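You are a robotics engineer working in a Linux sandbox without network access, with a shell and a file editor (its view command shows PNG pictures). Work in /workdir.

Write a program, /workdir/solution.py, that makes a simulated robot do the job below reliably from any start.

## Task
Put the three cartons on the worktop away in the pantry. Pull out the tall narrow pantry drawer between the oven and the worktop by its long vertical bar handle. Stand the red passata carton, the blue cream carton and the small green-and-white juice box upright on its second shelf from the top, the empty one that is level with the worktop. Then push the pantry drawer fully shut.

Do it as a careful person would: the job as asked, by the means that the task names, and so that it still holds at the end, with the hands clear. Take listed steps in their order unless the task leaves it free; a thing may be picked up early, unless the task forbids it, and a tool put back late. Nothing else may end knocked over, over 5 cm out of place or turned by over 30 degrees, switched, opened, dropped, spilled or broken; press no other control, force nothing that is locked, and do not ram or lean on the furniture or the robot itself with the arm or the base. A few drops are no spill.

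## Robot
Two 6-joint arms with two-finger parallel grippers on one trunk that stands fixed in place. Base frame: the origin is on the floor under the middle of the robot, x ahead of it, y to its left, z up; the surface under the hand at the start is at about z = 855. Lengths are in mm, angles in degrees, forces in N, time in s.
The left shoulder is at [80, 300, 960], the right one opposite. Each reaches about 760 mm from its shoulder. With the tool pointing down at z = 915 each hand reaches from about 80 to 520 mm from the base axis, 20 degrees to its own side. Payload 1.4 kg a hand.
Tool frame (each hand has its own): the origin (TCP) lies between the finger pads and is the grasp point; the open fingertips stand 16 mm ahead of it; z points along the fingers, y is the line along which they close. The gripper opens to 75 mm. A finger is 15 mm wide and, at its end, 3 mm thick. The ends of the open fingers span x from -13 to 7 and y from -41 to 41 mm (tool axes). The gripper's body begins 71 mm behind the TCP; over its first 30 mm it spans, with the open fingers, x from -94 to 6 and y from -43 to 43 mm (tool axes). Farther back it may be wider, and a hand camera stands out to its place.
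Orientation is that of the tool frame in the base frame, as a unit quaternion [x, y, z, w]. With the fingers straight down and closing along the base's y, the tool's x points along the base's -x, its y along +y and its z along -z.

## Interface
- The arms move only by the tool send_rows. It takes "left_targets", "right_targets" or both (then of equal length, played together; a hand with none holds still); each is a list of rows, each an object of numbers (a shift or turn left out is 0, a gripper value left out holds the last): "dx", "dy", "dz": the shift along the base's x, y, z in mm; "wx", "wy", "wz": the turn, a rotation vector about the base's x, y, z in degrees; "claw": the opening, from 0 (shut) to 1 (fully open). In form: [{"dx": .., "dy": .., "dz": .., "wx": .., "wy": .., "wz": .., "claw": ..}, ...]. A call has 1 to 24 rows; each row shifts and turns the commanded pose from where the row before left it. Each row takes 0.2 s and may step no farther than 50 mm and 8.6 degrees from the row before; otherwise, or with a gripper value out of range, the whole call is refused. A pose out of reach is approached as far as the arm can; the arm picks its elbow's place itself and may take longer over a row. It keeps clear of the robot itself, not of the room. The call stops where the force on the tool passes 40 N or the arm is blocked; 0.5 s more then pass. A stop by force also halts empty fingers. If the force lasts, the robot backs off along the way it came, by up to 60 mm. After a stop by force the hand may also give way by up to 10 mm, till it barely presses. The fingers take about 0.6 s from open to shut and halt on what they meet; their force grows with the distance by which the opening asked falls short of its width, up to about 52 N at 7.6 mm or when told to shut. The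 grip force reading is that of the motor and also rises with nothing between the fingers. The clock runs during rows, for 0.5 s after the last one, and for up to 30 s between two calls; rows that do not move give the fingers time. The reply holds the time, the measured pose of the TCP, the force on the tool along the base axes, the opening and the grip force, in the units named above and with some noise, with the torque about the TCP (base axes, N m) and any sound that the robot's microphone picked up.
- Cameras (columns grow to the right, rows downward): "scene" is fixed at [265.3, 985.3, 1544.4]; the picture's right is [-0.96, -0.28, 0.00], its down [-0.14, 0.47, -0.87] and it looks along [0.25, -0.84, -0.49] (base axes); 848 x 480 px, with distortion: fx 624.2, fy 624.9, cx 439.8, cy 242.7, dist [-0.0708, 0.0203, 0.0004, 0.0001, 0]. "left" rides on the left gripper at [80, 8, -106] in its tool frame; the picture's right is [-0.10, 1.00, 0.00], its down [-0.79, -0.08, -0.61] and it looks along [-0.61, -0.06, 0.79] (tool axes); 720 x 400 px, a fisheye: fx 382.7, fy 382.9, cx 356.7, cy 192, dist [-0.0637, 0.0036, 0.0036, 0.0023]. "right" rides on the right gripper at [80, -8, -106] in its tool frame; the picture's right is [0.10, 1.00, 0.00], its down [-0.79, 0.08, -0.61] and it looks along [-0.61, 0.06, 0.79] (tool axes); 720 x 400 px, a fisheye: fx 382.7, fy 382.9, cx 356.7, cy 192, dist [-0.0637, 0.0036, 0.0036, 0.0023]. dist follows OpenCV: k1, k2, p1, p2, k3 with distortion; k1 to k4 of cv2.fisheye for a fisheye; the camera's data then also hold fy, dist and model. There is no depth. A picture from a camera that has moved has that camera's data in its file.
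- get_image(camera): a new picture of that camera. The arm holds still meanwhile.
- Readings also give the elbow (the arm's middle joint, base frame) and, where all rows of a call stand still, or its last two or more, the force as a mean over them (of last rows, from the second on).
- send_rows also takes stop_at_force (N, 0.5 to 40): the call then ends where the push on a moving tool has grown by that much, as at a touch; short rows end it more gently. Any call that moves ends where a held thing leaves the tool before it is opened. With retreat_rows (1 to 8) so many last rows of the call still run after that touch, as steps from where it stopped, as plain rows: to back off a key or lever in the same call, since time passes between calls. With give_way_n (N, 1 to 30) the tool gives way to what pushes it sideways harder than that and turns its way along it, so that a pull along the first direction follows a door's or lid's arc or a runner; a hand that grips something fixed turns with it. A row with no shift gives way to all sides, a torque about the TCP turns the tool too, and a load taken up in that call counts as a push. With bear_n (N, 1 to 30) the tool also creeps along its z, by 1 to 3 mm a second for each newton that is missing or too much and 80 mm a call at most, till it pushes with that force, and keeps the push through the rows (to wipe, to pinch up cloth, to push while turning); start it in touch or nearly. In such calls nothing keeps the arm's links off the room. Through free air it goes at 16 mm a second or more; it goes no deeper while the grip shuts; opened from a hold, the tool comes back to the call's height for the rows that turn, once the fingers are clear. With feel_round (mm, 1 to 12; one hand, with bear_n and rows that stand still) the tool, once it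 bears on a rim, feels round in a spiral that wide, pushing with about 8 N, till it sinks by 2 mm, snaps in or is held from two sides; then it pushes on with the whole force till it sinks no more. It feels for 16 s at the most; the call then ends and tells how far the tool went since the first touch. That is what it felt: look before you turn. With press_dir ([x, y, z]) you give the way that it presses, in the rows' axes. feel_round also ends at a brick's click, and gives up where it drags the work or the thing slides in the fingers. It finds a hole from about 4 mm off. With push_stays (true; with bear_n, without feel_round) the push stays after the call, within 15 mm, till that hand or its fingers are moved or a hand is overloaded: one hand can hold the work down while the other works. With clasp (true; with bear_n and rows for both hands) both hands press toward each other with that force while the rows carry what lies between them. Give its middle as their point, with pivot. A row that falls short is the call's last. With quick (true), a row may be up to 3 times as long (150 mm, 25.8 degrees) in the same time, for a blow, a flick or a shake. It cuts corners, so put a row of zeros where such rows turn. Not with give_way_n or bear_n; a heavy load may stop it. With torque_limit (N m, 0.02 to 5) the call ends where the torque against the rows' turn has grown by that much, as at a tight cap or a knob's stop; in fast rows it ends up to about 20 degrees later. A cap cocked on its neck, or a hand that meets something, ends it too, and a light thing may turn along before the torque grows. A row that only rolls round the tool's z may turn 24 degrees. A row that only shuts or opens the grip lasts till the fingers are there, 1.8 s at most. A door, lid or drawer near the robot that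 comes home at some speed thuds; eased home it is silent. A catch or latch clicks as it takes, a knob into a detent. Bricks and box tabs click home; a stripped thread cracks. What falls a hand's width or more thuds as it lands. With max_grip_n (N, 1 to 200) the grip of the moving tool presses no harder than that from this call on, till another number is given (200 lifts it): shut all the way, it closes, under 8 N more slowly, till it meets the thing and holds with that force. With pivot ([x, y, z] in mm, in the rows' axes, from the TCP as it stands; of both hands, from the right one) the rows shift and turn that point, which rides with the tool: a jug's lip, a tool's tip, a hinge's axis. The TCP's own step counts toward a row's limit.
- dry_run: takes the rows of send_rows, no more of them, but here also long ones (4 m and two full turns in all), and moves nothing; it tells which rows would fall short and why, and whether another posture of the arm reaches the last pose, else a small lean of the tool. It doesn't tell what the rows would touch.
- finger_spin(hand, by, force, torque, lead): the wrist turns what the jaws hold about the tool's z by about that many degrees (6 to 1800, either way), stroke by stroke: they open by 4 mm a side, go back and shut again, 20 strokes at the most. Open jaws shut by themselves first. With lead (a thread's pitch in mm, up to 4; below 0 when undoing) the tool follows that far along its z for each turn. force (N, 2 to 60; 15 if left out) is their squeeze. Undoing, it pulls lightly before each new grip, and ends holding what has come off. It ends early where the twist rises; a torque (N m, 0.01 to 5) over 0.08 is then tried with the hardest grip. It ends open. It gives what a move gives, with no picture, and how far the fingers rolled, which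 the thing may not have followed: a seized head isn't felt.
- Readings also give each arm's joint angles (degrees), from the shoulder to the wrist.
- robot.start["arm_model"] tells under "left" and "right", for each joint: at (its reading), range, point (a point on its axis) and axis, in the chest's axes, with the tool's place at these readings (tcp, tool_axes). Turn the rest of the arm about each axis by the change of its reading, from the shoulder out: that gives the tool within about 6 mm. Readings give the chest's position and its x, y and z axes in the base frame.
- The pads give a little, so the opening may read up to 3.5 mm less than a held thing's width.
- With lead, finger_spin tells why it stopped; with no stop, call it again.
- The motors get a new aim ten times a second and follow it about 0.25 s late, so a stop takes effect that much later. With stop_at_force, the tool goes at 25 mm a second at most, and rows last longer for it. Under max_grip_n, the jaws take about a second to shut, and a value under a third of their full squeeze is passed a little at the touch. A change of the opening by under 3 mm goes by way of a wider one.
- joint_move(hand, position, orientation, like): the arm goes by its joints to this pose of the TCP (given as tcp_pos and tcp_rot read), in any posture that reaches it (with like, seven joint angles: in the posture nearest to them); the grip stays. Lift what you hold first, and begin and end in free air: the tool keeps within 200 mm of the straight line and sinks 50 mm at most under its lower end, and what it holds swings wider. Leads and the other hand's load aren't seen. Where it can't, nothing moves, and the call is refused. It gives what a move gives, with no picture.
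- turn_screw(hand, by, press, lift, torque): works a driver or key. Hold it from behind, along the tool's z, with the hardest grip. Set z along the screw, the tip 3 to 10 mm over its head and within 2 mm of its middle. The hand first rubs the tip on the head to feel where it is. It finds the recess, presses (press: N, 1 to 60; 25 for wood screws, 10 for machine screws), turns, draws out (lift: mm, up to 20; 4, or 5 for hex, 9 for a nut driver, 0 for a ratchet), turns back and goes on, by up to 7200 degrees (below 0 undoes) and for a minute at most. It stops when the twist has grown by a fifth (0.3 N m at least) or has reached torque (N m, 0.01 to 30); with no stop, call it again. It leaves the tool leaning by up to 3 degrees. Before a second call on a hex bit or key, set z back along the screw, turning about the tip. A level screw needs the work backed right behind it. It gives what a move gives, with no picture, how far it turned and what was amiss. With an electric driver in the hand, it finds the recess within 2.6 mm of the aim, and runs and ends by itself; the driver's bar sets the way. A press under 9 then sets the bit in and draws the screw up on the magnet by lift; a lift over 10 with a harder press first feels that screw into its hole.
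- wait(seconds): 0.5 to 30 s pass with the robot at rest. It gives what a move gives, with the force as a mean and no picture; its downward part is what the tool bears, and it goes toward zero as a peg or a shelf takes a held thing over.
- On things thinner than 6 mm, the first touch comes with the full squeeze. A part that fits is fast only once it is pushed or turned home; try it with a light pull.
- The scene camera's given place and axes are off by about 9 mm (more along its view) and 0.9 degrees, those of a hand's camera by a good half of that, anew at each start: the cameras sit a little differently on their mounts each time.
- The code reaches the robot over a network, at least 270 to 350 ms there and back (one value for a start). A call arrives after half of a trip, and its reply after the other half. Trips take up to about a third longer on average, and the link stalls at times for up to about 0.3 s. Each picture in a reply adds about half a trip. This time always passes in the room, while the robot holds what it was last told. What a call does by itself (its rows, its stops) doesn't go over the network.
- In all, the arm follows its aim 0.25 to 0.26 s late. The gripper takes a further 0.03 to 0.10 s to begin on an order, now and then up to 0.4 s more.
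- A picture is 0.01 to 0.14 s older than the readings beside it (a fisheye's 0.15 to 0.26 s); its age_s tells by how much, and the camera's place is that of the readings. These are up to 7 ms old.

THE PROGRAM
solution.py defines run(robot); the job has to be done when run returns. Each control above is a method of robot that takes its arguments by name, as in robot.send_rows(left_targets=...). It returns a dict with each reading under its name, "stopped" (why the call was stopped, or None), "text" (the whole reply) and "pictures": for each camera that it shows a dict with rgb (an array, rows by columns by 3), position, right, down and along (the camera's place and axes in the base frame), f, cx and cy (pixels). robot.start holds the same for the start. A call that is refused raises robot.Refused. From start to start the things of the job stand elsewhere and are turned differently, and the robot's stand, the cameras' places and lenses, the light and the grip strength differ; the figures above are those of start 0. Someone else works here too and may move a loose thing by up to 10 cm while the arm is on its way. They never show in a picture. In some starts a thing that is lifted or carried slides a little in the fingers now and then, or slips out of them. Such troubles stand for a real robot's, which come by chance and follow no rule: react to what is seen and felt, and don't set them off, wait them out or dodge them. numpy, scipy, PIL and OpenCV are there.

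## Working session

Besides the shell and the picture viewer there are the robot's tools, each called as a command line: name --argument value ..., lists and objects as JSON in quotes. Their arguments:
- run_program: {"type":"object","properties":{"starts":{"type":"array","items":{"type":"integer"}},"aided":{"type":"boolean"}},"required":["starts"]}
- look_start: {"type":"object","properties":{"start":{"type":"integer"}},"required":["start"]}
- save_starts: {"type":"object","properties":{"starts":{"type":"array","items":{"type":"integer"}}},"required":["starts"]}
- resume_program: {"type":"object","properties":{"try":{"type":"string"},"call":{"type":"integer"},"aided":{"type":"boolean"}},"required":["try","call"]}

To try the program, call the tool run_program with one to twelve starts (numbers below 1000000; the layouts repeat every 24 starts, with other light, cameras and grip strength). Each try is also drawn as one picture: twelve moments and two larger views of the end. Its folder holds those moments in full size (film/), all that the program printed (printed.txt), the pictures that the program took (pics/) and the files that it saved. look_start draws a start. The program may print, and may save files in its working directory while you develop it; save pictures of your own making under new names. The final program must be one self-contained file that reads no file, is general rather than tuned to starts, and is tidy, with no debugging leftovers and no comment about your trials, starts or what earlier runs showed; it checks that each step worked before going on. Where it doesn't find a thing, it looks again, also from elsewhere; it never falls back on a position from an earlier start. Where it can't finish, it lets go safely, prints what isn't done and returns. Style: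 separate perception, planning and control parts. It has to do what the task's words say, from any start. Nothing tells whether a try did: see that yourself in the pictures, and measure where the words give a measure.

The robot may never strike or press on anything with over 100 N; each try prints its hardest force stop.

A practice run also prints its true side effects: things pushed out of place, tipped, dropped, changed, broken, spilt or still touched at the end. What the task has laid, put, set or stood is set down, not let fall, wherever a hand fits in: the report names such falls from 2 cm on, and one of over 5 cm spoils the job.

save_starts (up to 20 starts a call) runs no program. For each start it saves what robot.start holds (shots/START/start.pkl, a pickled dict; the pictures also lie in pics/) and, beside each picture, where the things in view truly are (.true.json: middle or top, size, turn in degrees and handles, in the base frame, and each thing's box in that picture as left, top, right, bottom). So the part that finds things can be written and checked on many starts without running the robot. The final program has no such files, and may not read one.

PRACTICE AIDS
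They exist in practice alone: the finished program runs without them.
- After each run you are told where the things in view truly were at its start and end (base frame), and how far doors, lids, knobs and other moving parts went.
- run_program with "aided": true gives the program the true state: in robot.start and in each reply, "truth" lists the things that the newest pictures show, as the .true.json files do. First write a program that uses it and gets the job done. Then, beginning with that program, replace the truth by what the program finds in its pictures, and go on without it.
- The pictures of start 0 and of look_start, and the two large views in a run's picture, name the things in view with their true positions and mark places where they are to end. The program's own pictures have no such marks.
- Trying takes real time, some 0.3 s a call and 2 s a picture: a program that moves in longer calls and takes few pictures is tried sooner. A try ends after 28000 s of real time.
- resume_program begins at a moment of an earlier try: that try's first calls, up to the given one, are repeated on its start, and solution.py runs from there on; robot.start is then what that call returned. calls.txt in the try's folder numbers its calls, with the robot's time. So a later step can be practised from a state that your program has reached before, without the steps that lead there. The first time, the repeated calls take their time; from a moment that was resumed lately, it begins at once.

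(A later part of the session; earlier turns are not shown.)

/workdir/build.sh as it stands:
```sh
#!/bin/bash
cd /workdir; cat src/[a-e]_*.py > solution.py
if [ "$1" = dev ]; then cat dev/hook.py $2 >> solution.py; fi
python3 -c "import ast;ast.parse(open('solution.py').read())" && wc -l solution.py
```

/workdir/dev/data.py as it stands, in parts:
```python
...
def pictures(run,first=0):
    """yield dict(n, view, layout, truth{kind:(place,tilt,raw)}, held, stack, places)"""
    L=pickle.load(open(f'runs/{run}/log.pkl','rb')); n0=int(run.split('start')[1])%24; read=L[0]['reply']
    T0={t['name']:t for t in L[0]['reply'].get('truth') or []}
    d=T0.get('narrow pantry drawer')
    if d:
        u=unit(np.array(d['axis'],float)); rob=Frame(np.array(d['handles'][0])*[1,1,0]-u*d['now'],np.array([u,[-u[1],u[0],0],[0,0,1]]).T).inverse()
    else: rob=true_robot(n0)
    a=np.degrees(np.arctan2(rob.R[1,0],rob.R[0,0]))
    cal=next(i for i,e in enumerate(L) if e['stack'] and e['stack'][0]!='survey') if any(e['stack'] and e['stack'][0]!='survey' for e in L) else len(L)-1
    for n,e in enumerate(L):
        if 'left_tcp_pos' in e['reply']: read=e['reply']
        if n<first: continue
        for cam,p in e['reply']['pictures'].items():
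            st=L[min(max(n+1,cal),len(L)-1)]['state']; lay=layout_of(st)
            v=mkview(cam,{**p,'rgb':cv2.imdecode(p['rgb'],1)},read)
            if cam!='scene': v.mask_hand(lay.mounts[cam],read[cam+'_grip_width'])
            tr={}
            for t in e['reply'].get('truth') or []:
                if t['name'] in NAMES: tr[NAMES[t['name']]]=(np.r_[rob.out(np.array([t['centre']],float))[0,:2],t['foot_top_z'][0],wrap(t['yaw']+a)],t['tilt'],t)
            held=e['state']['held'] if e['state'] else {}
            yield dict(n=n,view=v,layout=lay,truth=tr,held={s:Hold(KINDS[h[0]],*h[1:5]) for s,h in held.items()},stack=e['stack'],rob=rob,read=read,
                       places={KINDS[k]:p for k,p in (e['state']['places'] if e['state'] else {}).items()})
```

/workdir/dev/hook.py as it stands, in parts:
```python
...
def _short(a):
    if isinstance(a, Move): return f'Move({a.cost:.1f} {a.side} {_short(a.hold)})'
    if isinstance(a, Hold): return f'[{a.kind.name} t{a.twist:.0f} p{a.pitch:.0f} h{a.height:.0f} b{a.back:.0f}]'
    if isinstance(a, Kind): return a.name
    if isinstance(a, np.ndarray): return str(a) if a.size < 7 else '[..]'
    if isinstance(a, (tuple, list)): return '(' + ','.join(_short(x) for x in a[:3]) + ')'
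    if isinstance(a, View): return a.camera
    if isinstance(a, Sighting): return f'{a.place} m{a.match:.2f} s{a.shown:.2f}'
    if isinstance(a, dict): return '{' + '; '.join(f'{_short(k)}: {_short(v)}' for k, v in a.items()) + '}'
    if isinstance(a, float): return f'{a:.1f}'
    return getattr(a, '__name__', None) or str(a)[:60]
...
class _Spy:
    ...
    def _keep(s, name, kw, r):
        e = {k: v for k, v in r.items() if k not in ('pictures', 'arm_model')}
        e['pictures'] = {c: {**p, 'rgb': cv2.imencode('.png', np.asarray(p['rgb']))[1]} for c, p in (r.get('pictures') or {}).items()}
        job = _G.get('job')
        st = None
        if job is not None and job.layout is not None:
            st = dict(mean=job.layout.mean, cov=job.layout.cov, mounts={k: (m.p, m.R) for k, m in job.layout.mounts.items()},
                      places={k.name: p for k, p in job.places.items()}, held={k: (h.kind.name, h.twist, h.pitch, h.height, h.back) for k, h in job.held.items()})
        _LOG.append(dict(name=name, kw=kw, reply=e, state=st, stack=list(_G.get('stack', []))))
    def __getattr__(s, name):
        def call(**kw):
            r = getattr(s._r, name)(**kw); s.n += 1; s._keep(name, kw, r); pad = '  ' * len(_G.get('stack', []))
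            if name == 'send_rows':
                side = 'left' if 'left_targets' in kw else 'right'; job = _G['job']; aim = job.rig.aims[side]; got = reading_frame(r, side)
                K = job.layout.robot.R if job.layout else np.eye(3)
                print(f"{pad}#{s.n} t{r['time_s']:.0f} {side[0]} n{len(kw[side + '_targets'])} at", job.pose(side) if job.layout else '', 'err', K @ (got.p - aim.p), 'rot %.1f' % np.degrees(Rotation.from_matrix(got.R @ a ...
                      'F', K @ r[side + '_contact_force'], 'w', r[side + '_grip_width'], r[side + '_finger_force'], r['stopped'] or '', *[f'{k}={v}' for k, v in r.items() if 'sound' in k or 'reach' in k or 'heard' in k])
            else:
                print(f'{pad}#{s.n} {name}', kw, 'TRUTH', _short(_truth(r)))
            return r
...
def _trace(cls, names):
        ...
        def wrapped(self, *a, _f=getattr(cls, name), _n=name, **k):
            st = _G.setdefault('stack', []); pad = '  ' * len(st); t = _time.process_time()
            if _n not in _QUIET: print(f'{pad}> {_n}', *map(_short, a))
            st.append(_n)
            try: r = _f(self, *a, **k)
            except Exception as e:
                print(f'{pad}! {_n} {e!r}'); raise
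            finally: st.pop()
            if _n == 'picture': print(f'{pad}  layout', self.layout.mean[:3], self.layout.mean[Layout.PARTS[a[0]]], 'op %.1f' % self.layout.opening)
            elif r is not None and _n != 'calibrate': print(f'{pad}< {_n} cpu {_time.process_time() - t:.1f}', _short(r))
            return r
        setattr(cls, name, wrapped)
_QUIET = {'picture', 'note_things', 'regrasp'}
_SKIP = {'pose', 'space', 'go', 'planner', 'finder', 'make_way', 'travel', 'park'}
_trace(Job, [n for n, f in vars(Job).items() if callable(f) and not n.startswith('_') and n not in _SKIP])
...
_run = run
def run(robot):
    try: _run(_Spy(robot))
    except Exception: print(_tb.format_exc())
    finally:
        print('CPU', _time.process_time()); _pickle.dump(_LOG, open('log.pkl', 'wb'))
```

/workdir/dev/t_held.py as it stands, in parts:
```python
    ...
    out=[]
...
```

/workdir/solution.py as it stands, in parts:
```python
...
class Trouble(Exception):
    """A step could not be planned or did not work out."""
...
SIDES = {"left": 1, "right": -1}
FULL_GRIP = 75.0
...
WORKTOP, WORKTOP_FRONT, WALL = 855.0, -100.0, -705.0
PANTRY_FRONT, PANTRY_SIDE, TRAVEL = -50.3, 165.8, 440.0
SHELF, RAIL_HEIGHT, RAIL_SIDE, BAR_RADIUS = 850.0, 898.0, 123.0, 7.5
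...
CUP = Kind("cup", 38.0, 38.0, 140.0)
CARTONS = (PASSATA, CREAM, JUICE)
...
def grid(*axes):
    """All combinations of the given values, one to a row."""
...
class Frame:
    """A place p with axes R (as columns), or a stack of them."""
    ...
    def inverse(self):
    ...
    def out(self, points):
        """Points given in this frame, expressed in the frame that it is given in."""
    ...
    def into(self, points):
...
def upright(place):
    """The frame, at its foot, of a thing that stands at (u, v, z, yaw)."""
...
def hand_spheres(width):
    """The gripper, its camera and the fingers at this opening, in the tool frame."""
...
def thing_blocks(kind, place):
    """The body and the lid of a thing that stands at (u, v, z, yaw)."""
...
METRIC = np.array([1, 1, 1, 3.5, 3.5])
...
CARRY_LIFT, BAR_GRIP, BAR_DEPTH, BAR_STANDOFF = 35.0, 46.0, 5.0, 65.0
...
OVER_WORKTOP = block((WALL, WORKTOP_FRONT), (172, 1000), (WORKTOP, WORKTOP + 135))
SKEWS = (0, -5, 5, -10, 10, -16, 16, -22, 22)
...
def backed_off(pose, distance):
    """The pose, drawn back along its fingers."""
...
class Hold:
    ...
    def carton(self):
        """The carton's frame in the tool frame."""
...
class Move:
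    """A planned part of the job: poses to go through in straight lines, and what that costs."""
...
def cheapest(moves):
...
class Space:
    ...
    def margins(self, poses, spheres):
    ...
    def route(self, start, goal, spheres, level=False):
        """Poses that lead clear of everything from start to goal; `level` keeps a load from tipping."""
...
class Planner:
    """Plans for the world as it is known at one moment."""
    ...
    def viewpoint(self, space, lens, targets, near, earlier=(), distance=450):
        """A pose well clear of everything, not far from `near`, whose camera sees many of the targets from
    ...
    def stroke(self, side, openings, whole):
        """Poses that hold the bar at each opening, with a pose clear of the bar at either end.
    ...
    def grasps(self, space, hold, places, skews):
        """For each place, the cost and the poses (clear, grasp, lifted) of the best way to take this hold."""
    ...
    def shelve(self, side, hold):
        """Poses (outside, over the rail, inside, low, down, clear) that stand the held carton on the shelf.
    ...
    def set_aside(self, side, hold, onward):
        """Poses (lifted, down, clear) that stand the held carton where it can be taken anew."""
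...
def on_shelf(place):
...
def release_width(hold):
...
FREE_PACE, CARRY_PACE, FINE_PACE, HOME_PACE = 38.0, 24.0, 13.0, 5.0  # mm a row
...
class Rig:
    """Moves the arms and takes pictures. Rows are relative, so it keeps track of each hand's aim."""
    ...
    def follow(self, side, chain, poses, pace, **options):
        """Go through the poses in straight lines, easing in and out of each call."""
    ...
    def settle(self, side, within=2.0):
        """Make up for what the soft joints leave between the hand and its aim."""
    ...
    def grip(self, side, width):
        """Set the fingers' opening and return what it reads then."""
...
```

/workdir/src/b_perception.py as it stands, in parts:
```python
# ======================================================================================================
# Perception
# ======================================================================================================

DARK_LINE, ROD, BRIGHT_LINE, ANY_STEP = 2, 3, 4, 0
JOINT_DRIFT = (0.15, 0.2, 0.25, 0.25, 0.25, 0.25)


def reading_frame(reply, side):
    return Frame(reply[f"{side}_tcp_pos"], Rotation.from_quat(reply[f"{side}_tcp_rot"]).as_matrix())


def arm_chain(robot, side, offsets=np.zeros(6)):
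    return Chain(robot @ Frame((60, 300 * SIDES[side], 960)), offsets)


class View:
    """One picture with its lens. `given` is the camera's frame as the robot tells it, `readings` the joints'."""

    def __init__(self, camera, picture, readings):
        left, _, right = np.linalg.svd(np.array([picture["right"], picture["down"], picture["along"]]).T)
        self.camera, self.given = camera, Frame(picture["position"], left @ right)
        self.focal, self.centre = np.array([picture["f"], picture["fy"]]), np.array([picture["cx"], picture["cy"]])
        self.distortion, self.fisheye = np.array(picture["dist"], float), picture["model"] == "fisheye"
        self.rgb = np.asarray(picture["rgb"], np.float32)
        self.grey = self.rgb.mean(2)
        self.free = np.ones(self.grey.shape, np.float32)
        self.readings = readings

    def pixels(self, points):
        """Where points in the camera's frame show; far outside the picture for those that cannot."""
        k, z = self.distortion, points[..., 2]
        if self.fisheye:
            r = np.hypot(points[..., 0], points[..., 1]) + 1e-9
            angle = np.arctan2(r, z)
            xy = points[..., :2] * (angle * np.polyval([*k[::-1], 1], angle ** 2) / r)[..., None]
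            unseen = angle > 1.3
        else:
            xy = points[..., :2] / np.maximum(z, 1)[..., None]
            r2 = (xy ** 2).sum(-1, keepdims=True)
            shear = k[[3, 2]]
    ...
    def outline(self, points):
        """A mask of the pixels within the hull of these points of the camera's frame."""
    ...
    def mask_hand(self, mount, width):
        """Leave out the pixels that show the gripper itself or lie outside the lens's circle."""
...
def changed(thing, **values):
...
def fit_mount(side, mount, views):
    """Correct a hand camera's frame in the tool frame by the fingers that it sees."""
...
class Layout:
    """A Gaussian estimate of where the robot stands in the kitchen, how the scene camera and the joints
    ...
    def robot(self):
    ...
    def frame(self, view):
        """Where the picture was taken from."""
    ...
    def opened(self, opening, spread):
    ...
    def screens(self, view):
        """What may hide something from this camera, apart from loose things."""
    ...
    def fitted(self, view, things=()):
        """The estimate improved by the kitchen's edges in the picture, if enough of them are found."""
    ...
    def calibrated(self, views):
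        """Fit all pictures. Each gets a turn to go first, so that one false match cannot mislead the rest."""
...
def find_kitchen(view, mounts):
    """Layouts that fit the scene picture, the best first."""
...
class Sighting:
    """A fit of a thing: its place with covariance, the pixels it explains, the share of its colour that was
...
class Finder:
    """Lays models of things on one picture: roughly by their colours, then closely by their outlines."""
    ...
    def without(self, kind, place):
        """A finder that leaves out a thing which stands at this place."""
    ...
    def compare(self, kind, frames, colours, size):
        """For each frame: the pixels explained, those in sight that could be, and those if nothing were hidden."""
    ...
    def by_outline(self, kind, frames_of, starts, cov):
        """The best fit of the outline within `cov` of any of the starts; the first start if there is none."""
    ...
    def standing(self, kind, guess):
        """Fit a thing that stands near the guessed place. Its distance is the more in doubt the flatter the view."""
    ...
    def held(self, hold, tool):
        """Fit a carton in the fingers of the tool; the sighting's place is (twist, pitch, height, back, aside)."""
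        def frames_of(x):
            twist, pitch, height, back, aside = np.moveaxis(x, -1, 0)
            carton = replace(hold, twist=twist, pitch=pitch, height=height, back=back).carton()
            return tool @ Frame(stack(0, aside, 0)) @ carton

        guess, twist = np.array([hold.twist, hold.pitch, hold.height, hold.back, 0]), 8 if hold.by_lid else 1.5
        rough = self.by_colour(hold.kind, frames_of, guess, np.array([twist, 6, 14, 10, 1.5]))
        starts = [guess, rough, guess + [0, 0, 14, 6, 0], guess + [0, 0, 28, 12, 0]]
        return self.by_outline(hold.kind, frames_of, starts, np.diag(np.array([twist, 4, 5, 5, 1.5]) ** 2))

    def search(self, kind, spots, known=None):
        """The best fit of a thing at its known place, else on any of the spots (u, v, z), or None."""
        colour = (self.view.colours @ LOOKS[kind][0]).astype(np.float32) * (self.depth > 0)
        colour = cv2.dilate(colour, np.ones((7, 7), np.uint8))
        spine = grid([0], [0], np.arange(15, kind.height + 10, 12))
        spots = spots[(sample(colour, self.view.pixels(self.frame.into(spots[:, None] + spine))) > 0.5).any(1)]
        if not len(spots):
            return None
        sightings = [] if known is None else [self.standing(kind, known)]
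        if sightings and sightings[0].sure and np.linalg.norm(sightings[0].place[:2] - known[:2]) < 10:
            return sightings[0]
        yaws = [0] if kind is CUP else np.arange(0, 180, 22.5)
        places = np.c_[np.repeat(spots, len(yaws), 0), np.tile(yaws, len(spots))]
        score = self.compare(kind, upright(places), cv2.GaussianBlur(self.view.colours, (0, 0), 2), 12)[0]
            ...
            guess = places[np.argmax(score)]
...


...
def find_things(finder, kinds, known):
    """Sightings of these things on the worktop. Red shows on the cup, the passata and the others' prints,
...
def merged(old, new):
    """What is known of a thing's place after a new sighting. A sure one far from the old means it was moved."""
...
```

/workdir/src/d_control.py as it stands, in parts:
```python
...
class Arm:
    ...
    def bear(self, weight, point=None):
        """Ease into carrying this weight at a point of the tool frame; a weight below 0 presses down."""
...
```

```bash
cd /workdir && python3 - <<'E'
s=open('src/b_perception.py').read()
a=s.index("        guess, twist = np.array([hold.twist"); b=s.index("    def search(self")
s=s[:a]+'''        slides = np.array([(0, 0, 0), (0, 10, 0), (0, 12, 10), (0, 24, 0), (0, 25, 12), (0, 38, 12), (0, 0, 12),
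                           (12, 5, 0), (-12, 5, 0)])
        starts = [hold.twist, hold.pitch, hold.height, hold.back, 0] + np.pad(slides, ((0, 0), (1, 1)))
        spread = np.array([8 if hold.by_lid else 1.5, 4, 5, 5, 1.5])
        return self.by_outline(hold.kind, frames_of, starts, np.diag(spread ** 2))

    def lacks(self, kind, place):
        """Whether the thing would show plainly at this place, but does not."""
        found, shown, whole = np.ravel(self.compare(kind, upright(place[None]), self.view.colours, 4))
        return shown > max(200, 0.6 * whole) and found < -0.5 * shown

'''+s[b:]
open('src/b_perception.py','w').write(s)
open('src/e_job.py','w').write('''# ======================================================================================================
# The job
# ======================================================================================================

PANTRY_MARKS = grid([PANTRY_FRONT + 10], (-230, -145, 0, 165), (880, 1100, 1440))
CORNER_MARKS = np.array([(0, 0, 750), (0, 0, 1000), (-40, 160, 750), (-40, 160, 1000), (-40, -145, 875),
                         (-90, 180, 860), (-90, 400, 860), (-90, 400, 677), (-350, 180, 865)], float)
WORKTOP_MARKS = grid((-480, -360, -240, -130), (210, 330, 450, 570, 690), [WORKTOP + 60])
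LANDING_PUSH = 3.0


def other_side(side):
    return "left" if side == "right" else "right"


class Job:
    def __init__(self, robot):
        self.rig = Rig(robot)
        self.arms = self.rig.arms
        self.start = {camera: self.rig.view(camera, robot.start["pictures"]) for camera in ("scene", *SIDES)}
        self.layout, self.things, self.held = None, {}, {}
        self.parked, self.watched = set(), {side: [] for side in SIDES}

    # ---- looking

    @property
    def places(self):
        return {kind: seen.place for kind, seen in self.things.items()}

    @property
    def left_over(self):
        return [kind for kind in CARTONS if kind not in self.things or not on_shelf(self.things[kind].place)]

    def planner(self):
        return Planner(self.layout, self.places)

    def look(self, camera):
        """A finder for a new picture, from whose edges the layout has learnt."""
        view = self.rig.view(camera)
        if camera != "scene":
            view.mask_hand(self.layout.mounts[camera], self.arms[camera].width)
        return self.study(view)

    def study(self, view):
        background = view
        if view.camera in self.held:
            load = self.layout.mounts[view.camera].into(self.held[view.camera].load()[:, :3])
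            background = changed(view, free=view.free * ~view.outline(load))
        blocks = [row for kind, place in self.places.items() for row in thing_blocks(kind, place)]
        self.layout = self.layout.fitted(background, blocks)
        return Finder(view, self.layout.frame(view), self.layout.screens(view))

    def note_things(self, finder):
        """Update the things on the worktop from a picture, and return their sightings."""
        kinds = [kind for kind in (*self.left_over, CUP) if all(hold.kind != kind for hold in self.held.values())]
        sightings = find_things(finder, kinds, self.places)
        for kind in kinds:
            others = finder
            for other, place in self.places.items():
                others = others if other == kind else others.without(other, place)
            if kind in self.things and others.lacks(kind, self.places[kind]):
                del self.things[kind]
            if kind in sightings:
                self.things[kind] = merged(self.things.get(kind), sightings[kind])
        return sightings

    def watch(self, side, targets, near=None, distance=450, anew=True):
        """Bring a hand's camera to bear on the targets."""
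        self.park(other_side(side))
        space = self.space(side, extra=[OVER_WORKTOP])
        near = self.pose(side) if near is None else near
        pose = self.planner().viewpoint(space, self.start[side], targets, near, self.watched[side] * anew, distance)
        self.watched[side].append(pose)
        self.travel(side, pose, high=True)

    # ---- moving about

    def pose(self, side):
        chain = self.layout.chain(side)
        return chain.pose(chain.tool(self.arms[side].aim))

    def tool(self, side):
        return self.layout.chain(side).tool(self.arms[side].readings)

    def space(self, side, without=None, extra=()):
        other = other_side(side)
        arm = self.layout.chain(other).blocks(self.arms[other].readings)
        return self.planner().space(side, without, extra=[*extra, *arm])

    def go(self, side, poses, pace, free=True):
        self.parked.discard(side)
        self.arms[side].follow(self.layout.chain(side), poses, pace, free)

    def travel(self, side, goal, high=False):
        """Go round all obstacles to the goal; if `high`, over anything that may stand on the worktop."""
        hold, start = self.held.get(side), self.pose(side)
        spheres = hold.spheres if hold else hand_spheres(round(self.arms[side].width))
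        space = self.space(side, extra=[OVER_WORKTOP] * high)
        if high and space.margins(np.array([start, goal]), spheres)[0].min() < 5:
            space = self.space(side)
        self.go(side, space.route(start, goal, spheres, level=bool(hold)), CARRY_PACE if hold else FREE_PACE)

    def park(self, side):
        if side not in self.parked:
            self.travel(side, self.planner().park(side), high=True)
            self.parked.add(side)

    # ---- finding everything

    def survey(self):
        mounts = {side: self.arms[side].tool.inverse() @ self.start[side].given for side in SIDES}
        for side in SIDES:
            self.start[side].mask_hand(mounts[side], FULL_GRIP)
        guesses = find_kitchen(self.start["scene"], mounts)[:5]
        self.layout = max(guesses, key=lambda guess: guess.fitted(self.start["right"]).score)
        for side in SIDES:
            self.go(side, self.pose(side) + [[0, 0, 90, 0, 0], [0, 0, 170, 0, -32]], CARRY_PACE)
        self.parked.add("right")
        self.calibrate("left", [PANTRY_MARKS, CORNER_MARKS] * 2)
        views = self.calibrate("right", [WORKTOP_MARKS, PANTRY_MARKS, CORNER_MARKS, WORKTOP_MARKS])
        self.park("right")
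        self.note_things(self.look("scene"))
        for view in (views[0], views[-1]):
            self.note_things(self.study(view))

    def calibrate(self, side, subjects):
        views = []
        for targets in subjects:
            self.watch(side, targets)
            views.append(self.rig.view(side))
        mount = self.layout.mounts[side] = fit_mount(side, self.layout.mounts[side], views)
        for view in views + [self.start[side]]:
            view.mask_hand(mount, FULL_GRIP)
        self.layout = self.layout.calibrated(views + [self.start[side]])
        return views

    def look_for(self, kind):
        for side in ("right", "right", "left", "right", "right"):
            if kind not in self.things:
                self.watch(side, WORKTOP_MARKS)
                self.note_things(self.look(side))
                self.note_things(self.look("scene"))
        if kind not in self.things:
            raise Trouble(f"the {kind.name} is nowhere to be seen")

    # ---- the drawer

    def take_bar(self, plan):
        """Grip the handle bar for the stroke that plan(planner) gives, and return that stroke."""
        side = plan(self.planner()).side
        if side is None:
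            raise Trouble("no arm can work the pantry drawer")
        arm = self.arms[side]
        self.park(other_side(side))
        for _ in range(3):
            self.travel(side, plan(self.planner(), [side]).poses[0], high=True)
            arm.grip(BAR_GRIP)
            self.look(side)
            move = plan(self.planner(), [side])
            self.travel(side, move.poses[0])
            self.go(side, move.poses[1:2], FINE_PACE)
            arm.settle(4)
            if abs(arm.grip(0) - 2 * BAR_RADIUS) < 6:
                return move
            arm.grip(BAR_GRIP)
            self.go(side, move.poses[:1], FINE_PACE)
        raise Trouble("the fingers do not catch the pantry's handle")

    def leave_bar(self, side):
        """Let go of the bar, draw back and measure how far the drawer is open."""
        before, bar = self.layout.opening, (self.tool(side) @ Frame((0, 0, -BAR_DEPTH))).p
        self.layout = self.layout.opened(max(bar[0], 0), 8)
        for seen in self.things.values():
            seen.place[0] += on_shelf(seen.place) * (self.layout.opening - before)
        self.arms[side].grip(BAR_GRIP)
        self.go(side, backed_off(self.pose(side), BAR_STANDOFF), FINE_PACE)
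        self.look(side)
        self.look("scene")

    def open_pantry(self):
        move = self.take_bar(Planner.pull)
        self.go(move.side, move.poses[2:5], HOME_PACE * 1.5, free=False)
        self.go(move.side, move.poses[5:-1], FINE_PACE * 1.4, free=False)
        self.leave_bar(move.side)

    def shut_pantry(self):
        move = self.take_bar(Planner.push)
        self.go(move.side, move.poses[2:-5], FINE_PACE * 1.4, free=False)
        try:
            self.go(move.side, np.vstack([move.poses[-5:-1], move.poses[-2] - [6, 0, 0, 0, 0]]), HOME_PACE, free=False)
        except Blocked:
            pass
        self.leave_bar(move.side)
        self.park(move.side)

    # ---- the cartons

    def choose(self):
        """The next pick, and the places to set the carton down on if it cannot go straight to the shelf."""
        planner = self.planner()
        picks = {kind: planner.picks(kind) for kind in self.left_over}
        direct = cheapest(planner.direct(picks[kind]) for kind in picks)
        if direct.cost < 28:
            return direct, None
        for kind in sorted(picks, key=lambda kind: (kind != getattr(direct.hold, "kind", None), cheapest(picks[kind]).cost)):
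            onward = planner.onward(kind)
            relayed = planner.relayed(picks[kind], onward)
            if relayed.cost < direct.cost:
                return relayed, onward
            if np.isfinite(direct.cost):
                return direct, None
        raise Trouble("no carton can be brought to the shelf")

    def regrasp(self, pick):
        """The same hold, planned for where the carton is now known to be."""
        kind, planner = pick.hold.kind, self.planner()
        if kind not in self.things:
            return Move()
        cost, poses = planner.grasps(planner.space(pick.side, kind), pick.hold, self.places[kind][None], SKEWS)
        return replace(pick, cost=cost[0], poses=poses[0])

    def approach(self, pick):
        """Come up to the carton, looking on the way. Returns the corrected pick, or None if it needs planning anew."""
        side, kind = pick.side, pick.hold.kind
        worst = self.regrasp(pick).cost + 8
        around = self.places[kind][:3] + grid((-50, 0, 50), (-50, 0, 50), (20, 120))
        self.watch(side, around, pick.poses[0] + [0, 0, 100, 0, 15], 280, anew=False)
        self.arms[side].grip(FULL_GRIP)
        self.note_things(self.look(side))
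        pick = self.regrasp(pick)
        for _ in range(3):
            if pick.cost > worst:
                return None
            self.travel(side, pick.poses[0])
            if kind not in self.note_things(self.look(side)):
                return None
            pick = self.regrasp(pick)
            if pick.cost <= worst and np.linalg.norm((pick.poses[0] - self.pose(side)) * METRIC) < 25:
                return pick
        return None

    def check_hold(self, side):
        """Look how the carton sits in the fingers. Returns whether that is otherwise than was thought."""
        hold = self.held[side]
        seen = self.look(side).held(hold, self.tool(side))
        twist, pitch, height, back, _ = seen.place
        found = replace(hold, twist=twist if hold.by_lid else hold.twist, pitch=pitch, height=height, back=back)
        shift = np.linalg.norm(found.load() - hold.load(), axis=1).max()
        if seen.outline > 0.6 and shift > 6:
            self.held[side] = found
        return self.held[side] is found

    def take(self, pick):
        side, hold, arm = pick.side, pick.hold, self.arms[pick.side]
        clear, grasp, lifted = pick.poses
        self.go(side, [clear, grasp], FINE_PACE)
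        arm.settle()
        if abs(arm.grip(0) - hold.width - 2) > 7:
            arm.grip(FULL_GRIP)
            self.go(side, [clear], FINE_PACE)
            return False
        place = self.things.pop(hold.kind).place
        self.held[side] = replace(hold, twist=grasp[3] - place[3]) if hold.by_lid else hold
        arm.bear(hold.kind.weight, hold.carton().out(np.array([[0, 0, hold.kind.height / 2]]))[0])
        self.go(side, [lifted], FINE_PACE)
        arm.settle(5)
        self.check_hold(side)
        return True

    def stand(self, side, level):
        """Lower the held carton until the surface at this level takes its weight, let go and draw back."""
        arm = self.arms[side]
        self.check_hold(side)
        hold, pose = self.held[side], self.pose(side)
        self.go(side, [hold.pose(*hold.place(pose)[:2], level, pose[3])], HOME_PACE, free=False)
        arm.bear(-LANDING_PUSH)
        for _ in range(4):
            pose = self.pose(side)
            sunk = pose[2] - self.tool(side).p[2]
            if abs(sunk) < 3:
                break
            self.go(side, [pose - [0, 0, sunk, 0, 0]], HOME_PACE, free=False)
        arm.bear(0)
        arm.grip(release_width(hold))
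        place = hold.place(self.pose(side))
        place[2] = level
        del self.held[side]
        self.things[hold.kind] = Sighting(place, np.diag([25.0, 25, 1, 16]))
        self.go(side, [backed_off(self.pose(side), hold.standoff)], FINE_PACE)
        seen = self.look(side).standing(hold.kind, place)
        if seen.outline > 0.6:
            self.things[hold.kind] = merged(self.things[hold.kind], seen)

    def deliver(self, side, onward):
        """Bring the held carton to the shelf, or to one of the onward places on the worktop."""
        for _ in range(4 if onward is None else 0):
            move = self.planner().shelve(side, self.held[side])
            if not np.isfinite(move.cost):
                break
            self.travel(side, move.poses[0])
            if not self.check_hold(side):
                self.go(side, move.poses[:1], FINE_PACE)
                self.arms[side].settle()
                self.go(side, move.poses[1:4], FINE_PACE * 0.8)
                return self.stand(side, SHELF)
        hold = self.held[side]
        move = self.planner().set_aside(side, hold, onward or self.planner().onward(hold.kind))
        self.travel(side, move.poses[0])
        self.arms[side].settle()
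        return self.stand(side, WORKTOP)

    def put_cartons_away(self):
        for _ in range(14):
            if not self.left_over:
                return
            for kind in self.left_over:
                self.look_for(kind)
            pick, onward = self.choose()
            pick = self.approach(pick)
            if pick and self.take(pick):
                self.deliver(pick.side, onward)
        raise Trouble("too many attempts")


def run(robot):
    job = Job(robot)
    job.survey()
    job.open_pantry()
    job.put_cartons_away()
    job.shut_pantry()
''')
h=open('dev/hook.py').read()
h=h.replace("aim = job.rig.aims[side];","aim = job.arms[side].chain.tool(job.arms[side].aim);")
h=h.replace("h.height, h.back) for k","h.height, h.back, h.by_lid) for k")
h=h.replace("return f'{a.place} m{a.match:.2f} s{a.shown:.2f}'","return f'{a.place} m{a.match:.2f} s{a.shown:.2f} o{a.outline:.2f}'")
h=h.replace("if _n == 'picture': print(f'{pad}  layout', self.layout.mean[:3], self.layout.mean[Layout.PARTS[a[0]]]","if _n == 'look': print(f'{pad}  layout', self.layout.mean[:3], self.layout.mean[Layout.PARTS[a[0]]]")
h=h.replace("            elif r is not None and","            elif _n == 'check_hold': print(f'{pad}< hold', r, _short(self.held[a[0]]))\n            elif r is not None and")
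h=h.replace("_QUIET = {'picture',","_QUIET = {'look', 'check_hold',").replace("'finder', 'make_way',","'tool', 'study',")
h=h.replace("    try: _run(_Spy(robot))\n    except Exception: print(_tb.format_exc())","    spy = _Spy(robot)\n    try: _run(spy)\n    except Exception:\n        print(_tb.format_exc())\n        for c in ('scene', 'left', 'right'): spy.get_image(camera=c)")
open('dev/hook.py','w').write(h)
d=open('dev/data.py').read().replace("*h[1:5])","*h[1:])"); open('dev/data.py','w').write(d)
E
./build.sh dev; python3 -m pyflakes solution.py 2>/dev/null | head; python3 dev/t_held.py 007_start8 | sed 's/  */ /g' | cut -c12-
```

```text
1942 solution.py
51 juice [90. 26. 69. 4.1] -> [91.2 22.4 66.1 4.4 2.1] sd [1.2 0.4 1. ] m0.82 s0.81 o0.73 0.8s err(fwd,side,z) [ 7.8 -1.7 0.8] tilt 4/0
53 juice [90. 26. 69. 4.1] -> [91.1 22.4 66.1 4.4 2.1] sd [1.2 0.4 1. ] m0.94 s0.81 o0.73 0.7s err(fwd,side,z) [ 7.2 -0.5 0.8] tilt 4/1
57 juice [90. 26. 69. 4.1] -> [90.2 23.5 72.6 0.2 0.1] sd [0.9 0.3 0.8] m1.14 s0.72 o0.82 0.7s err(fwd,side,z) [1.5 1.3 1.4] tilt 9/13
62 juice [90. 26. 69. 4.1] -> [90.1 23.5 72.7 -0.2 0.1] sd [0.9 0.4 0.8] m0.89 s0.72 o0.77 0.7s err(fwd,side,z) [2.4 2.4 2.4] tilt 3/2
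90 cream [90. 21. 84. 13.] -> [92.2 22. 82.2 16.8 0.7] sd [0.8 0.4 0.7] m0.62 s0.75 o0.85 0.8s err(fwd,side,z) [ 0.1 -0.1 1.2] tilt 1/0
92 cream [90. 21. 84. 13.] -> [92.2 22. 82.2 16.9 0.6] sd [0.8 0.4 0.7] m0.61 s0.75 o0.86 0.8s err(fwd,side,z) [-0.3 -0.8 2. ] tilt 2/2
99 cream [90. 21. 84. 13.] -> [90.9 20.6 82.9 18.5 0.1] sd [0.7 0.4 0.7] m0.39 s0.72 o0.87 0.7s err(fwd,side,z) [0.8 3.1 3.3] tilt 12/12
104 cream [90. 21. 84. 13.] -> [90.9 20.7 82.9 18.6 0. ] sd [0.8 0.4 0.7] m0.31 s0.72 o0.85 0.8s err(fwd,side,z) [-1. 2.2 2.2] tilt 0/1
120 passa [ 0. 21. 73. 18.] -> [ 1.3 24. 74.9 14.2 1.1] sd [1.4 0.6 1.1] m1.60 s0.20 o0.77 0.8s err(fwd,side,z) [-0.8 -0.6 -1.1] tilt 3/1
122 passa [ 0. 21. 73. 18.] -> [ 1. 23.7 75.2 14.6 1. ] sd [1.4 0.6 1.1] m1.60 s0.20 o0.94 0.9s err(fwd,side,z) [-1.8 -1.3 -1.2] tilt 3/3
128 passa [ 0. 21. 73. 18.] -> [ 1.2 25.2 98.3 21. -0.2] sd [1.3 0.3 1. ] m0.10 s0.86 o0.94 0.8s err(fwd,side,z) [-2.5 2.7 0.7] tilt 5/2
135 passa [ 0. 21. 73. 18.] -> [ 0.7 21.9 99.5 21.4 -0. ] sd [1.4 0.3 1. ] m0.44 s0.85 o0.84 0.8s err(fwd,side,z) [-2.2 3.6 1.1] tilt 2/2
```

```bash
cd /workdir && ls && wc -l src/*.py dev/hook.py && cat build.sh
```

```text
build.sh
dev
pics
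runs
shots
solution.py
src
start0
tab.py
  292 src/a_geometry.py
  687 src/b_perception.py
  429 src/c_planning.py
  119 src/d_control.py
  330 src/e_job.py
   85 dev/hook.py
 1942 total
#!/bin/bash
cd /workdir; cat src/[a-e]_*.py > solution.py
if [ "$1" = dev ]; then cat dev/hook.py $2 >> solution.py; fi
python3 -c "import ast;ast.parse(open('solution.py').read())" && wc -l solution.py
```

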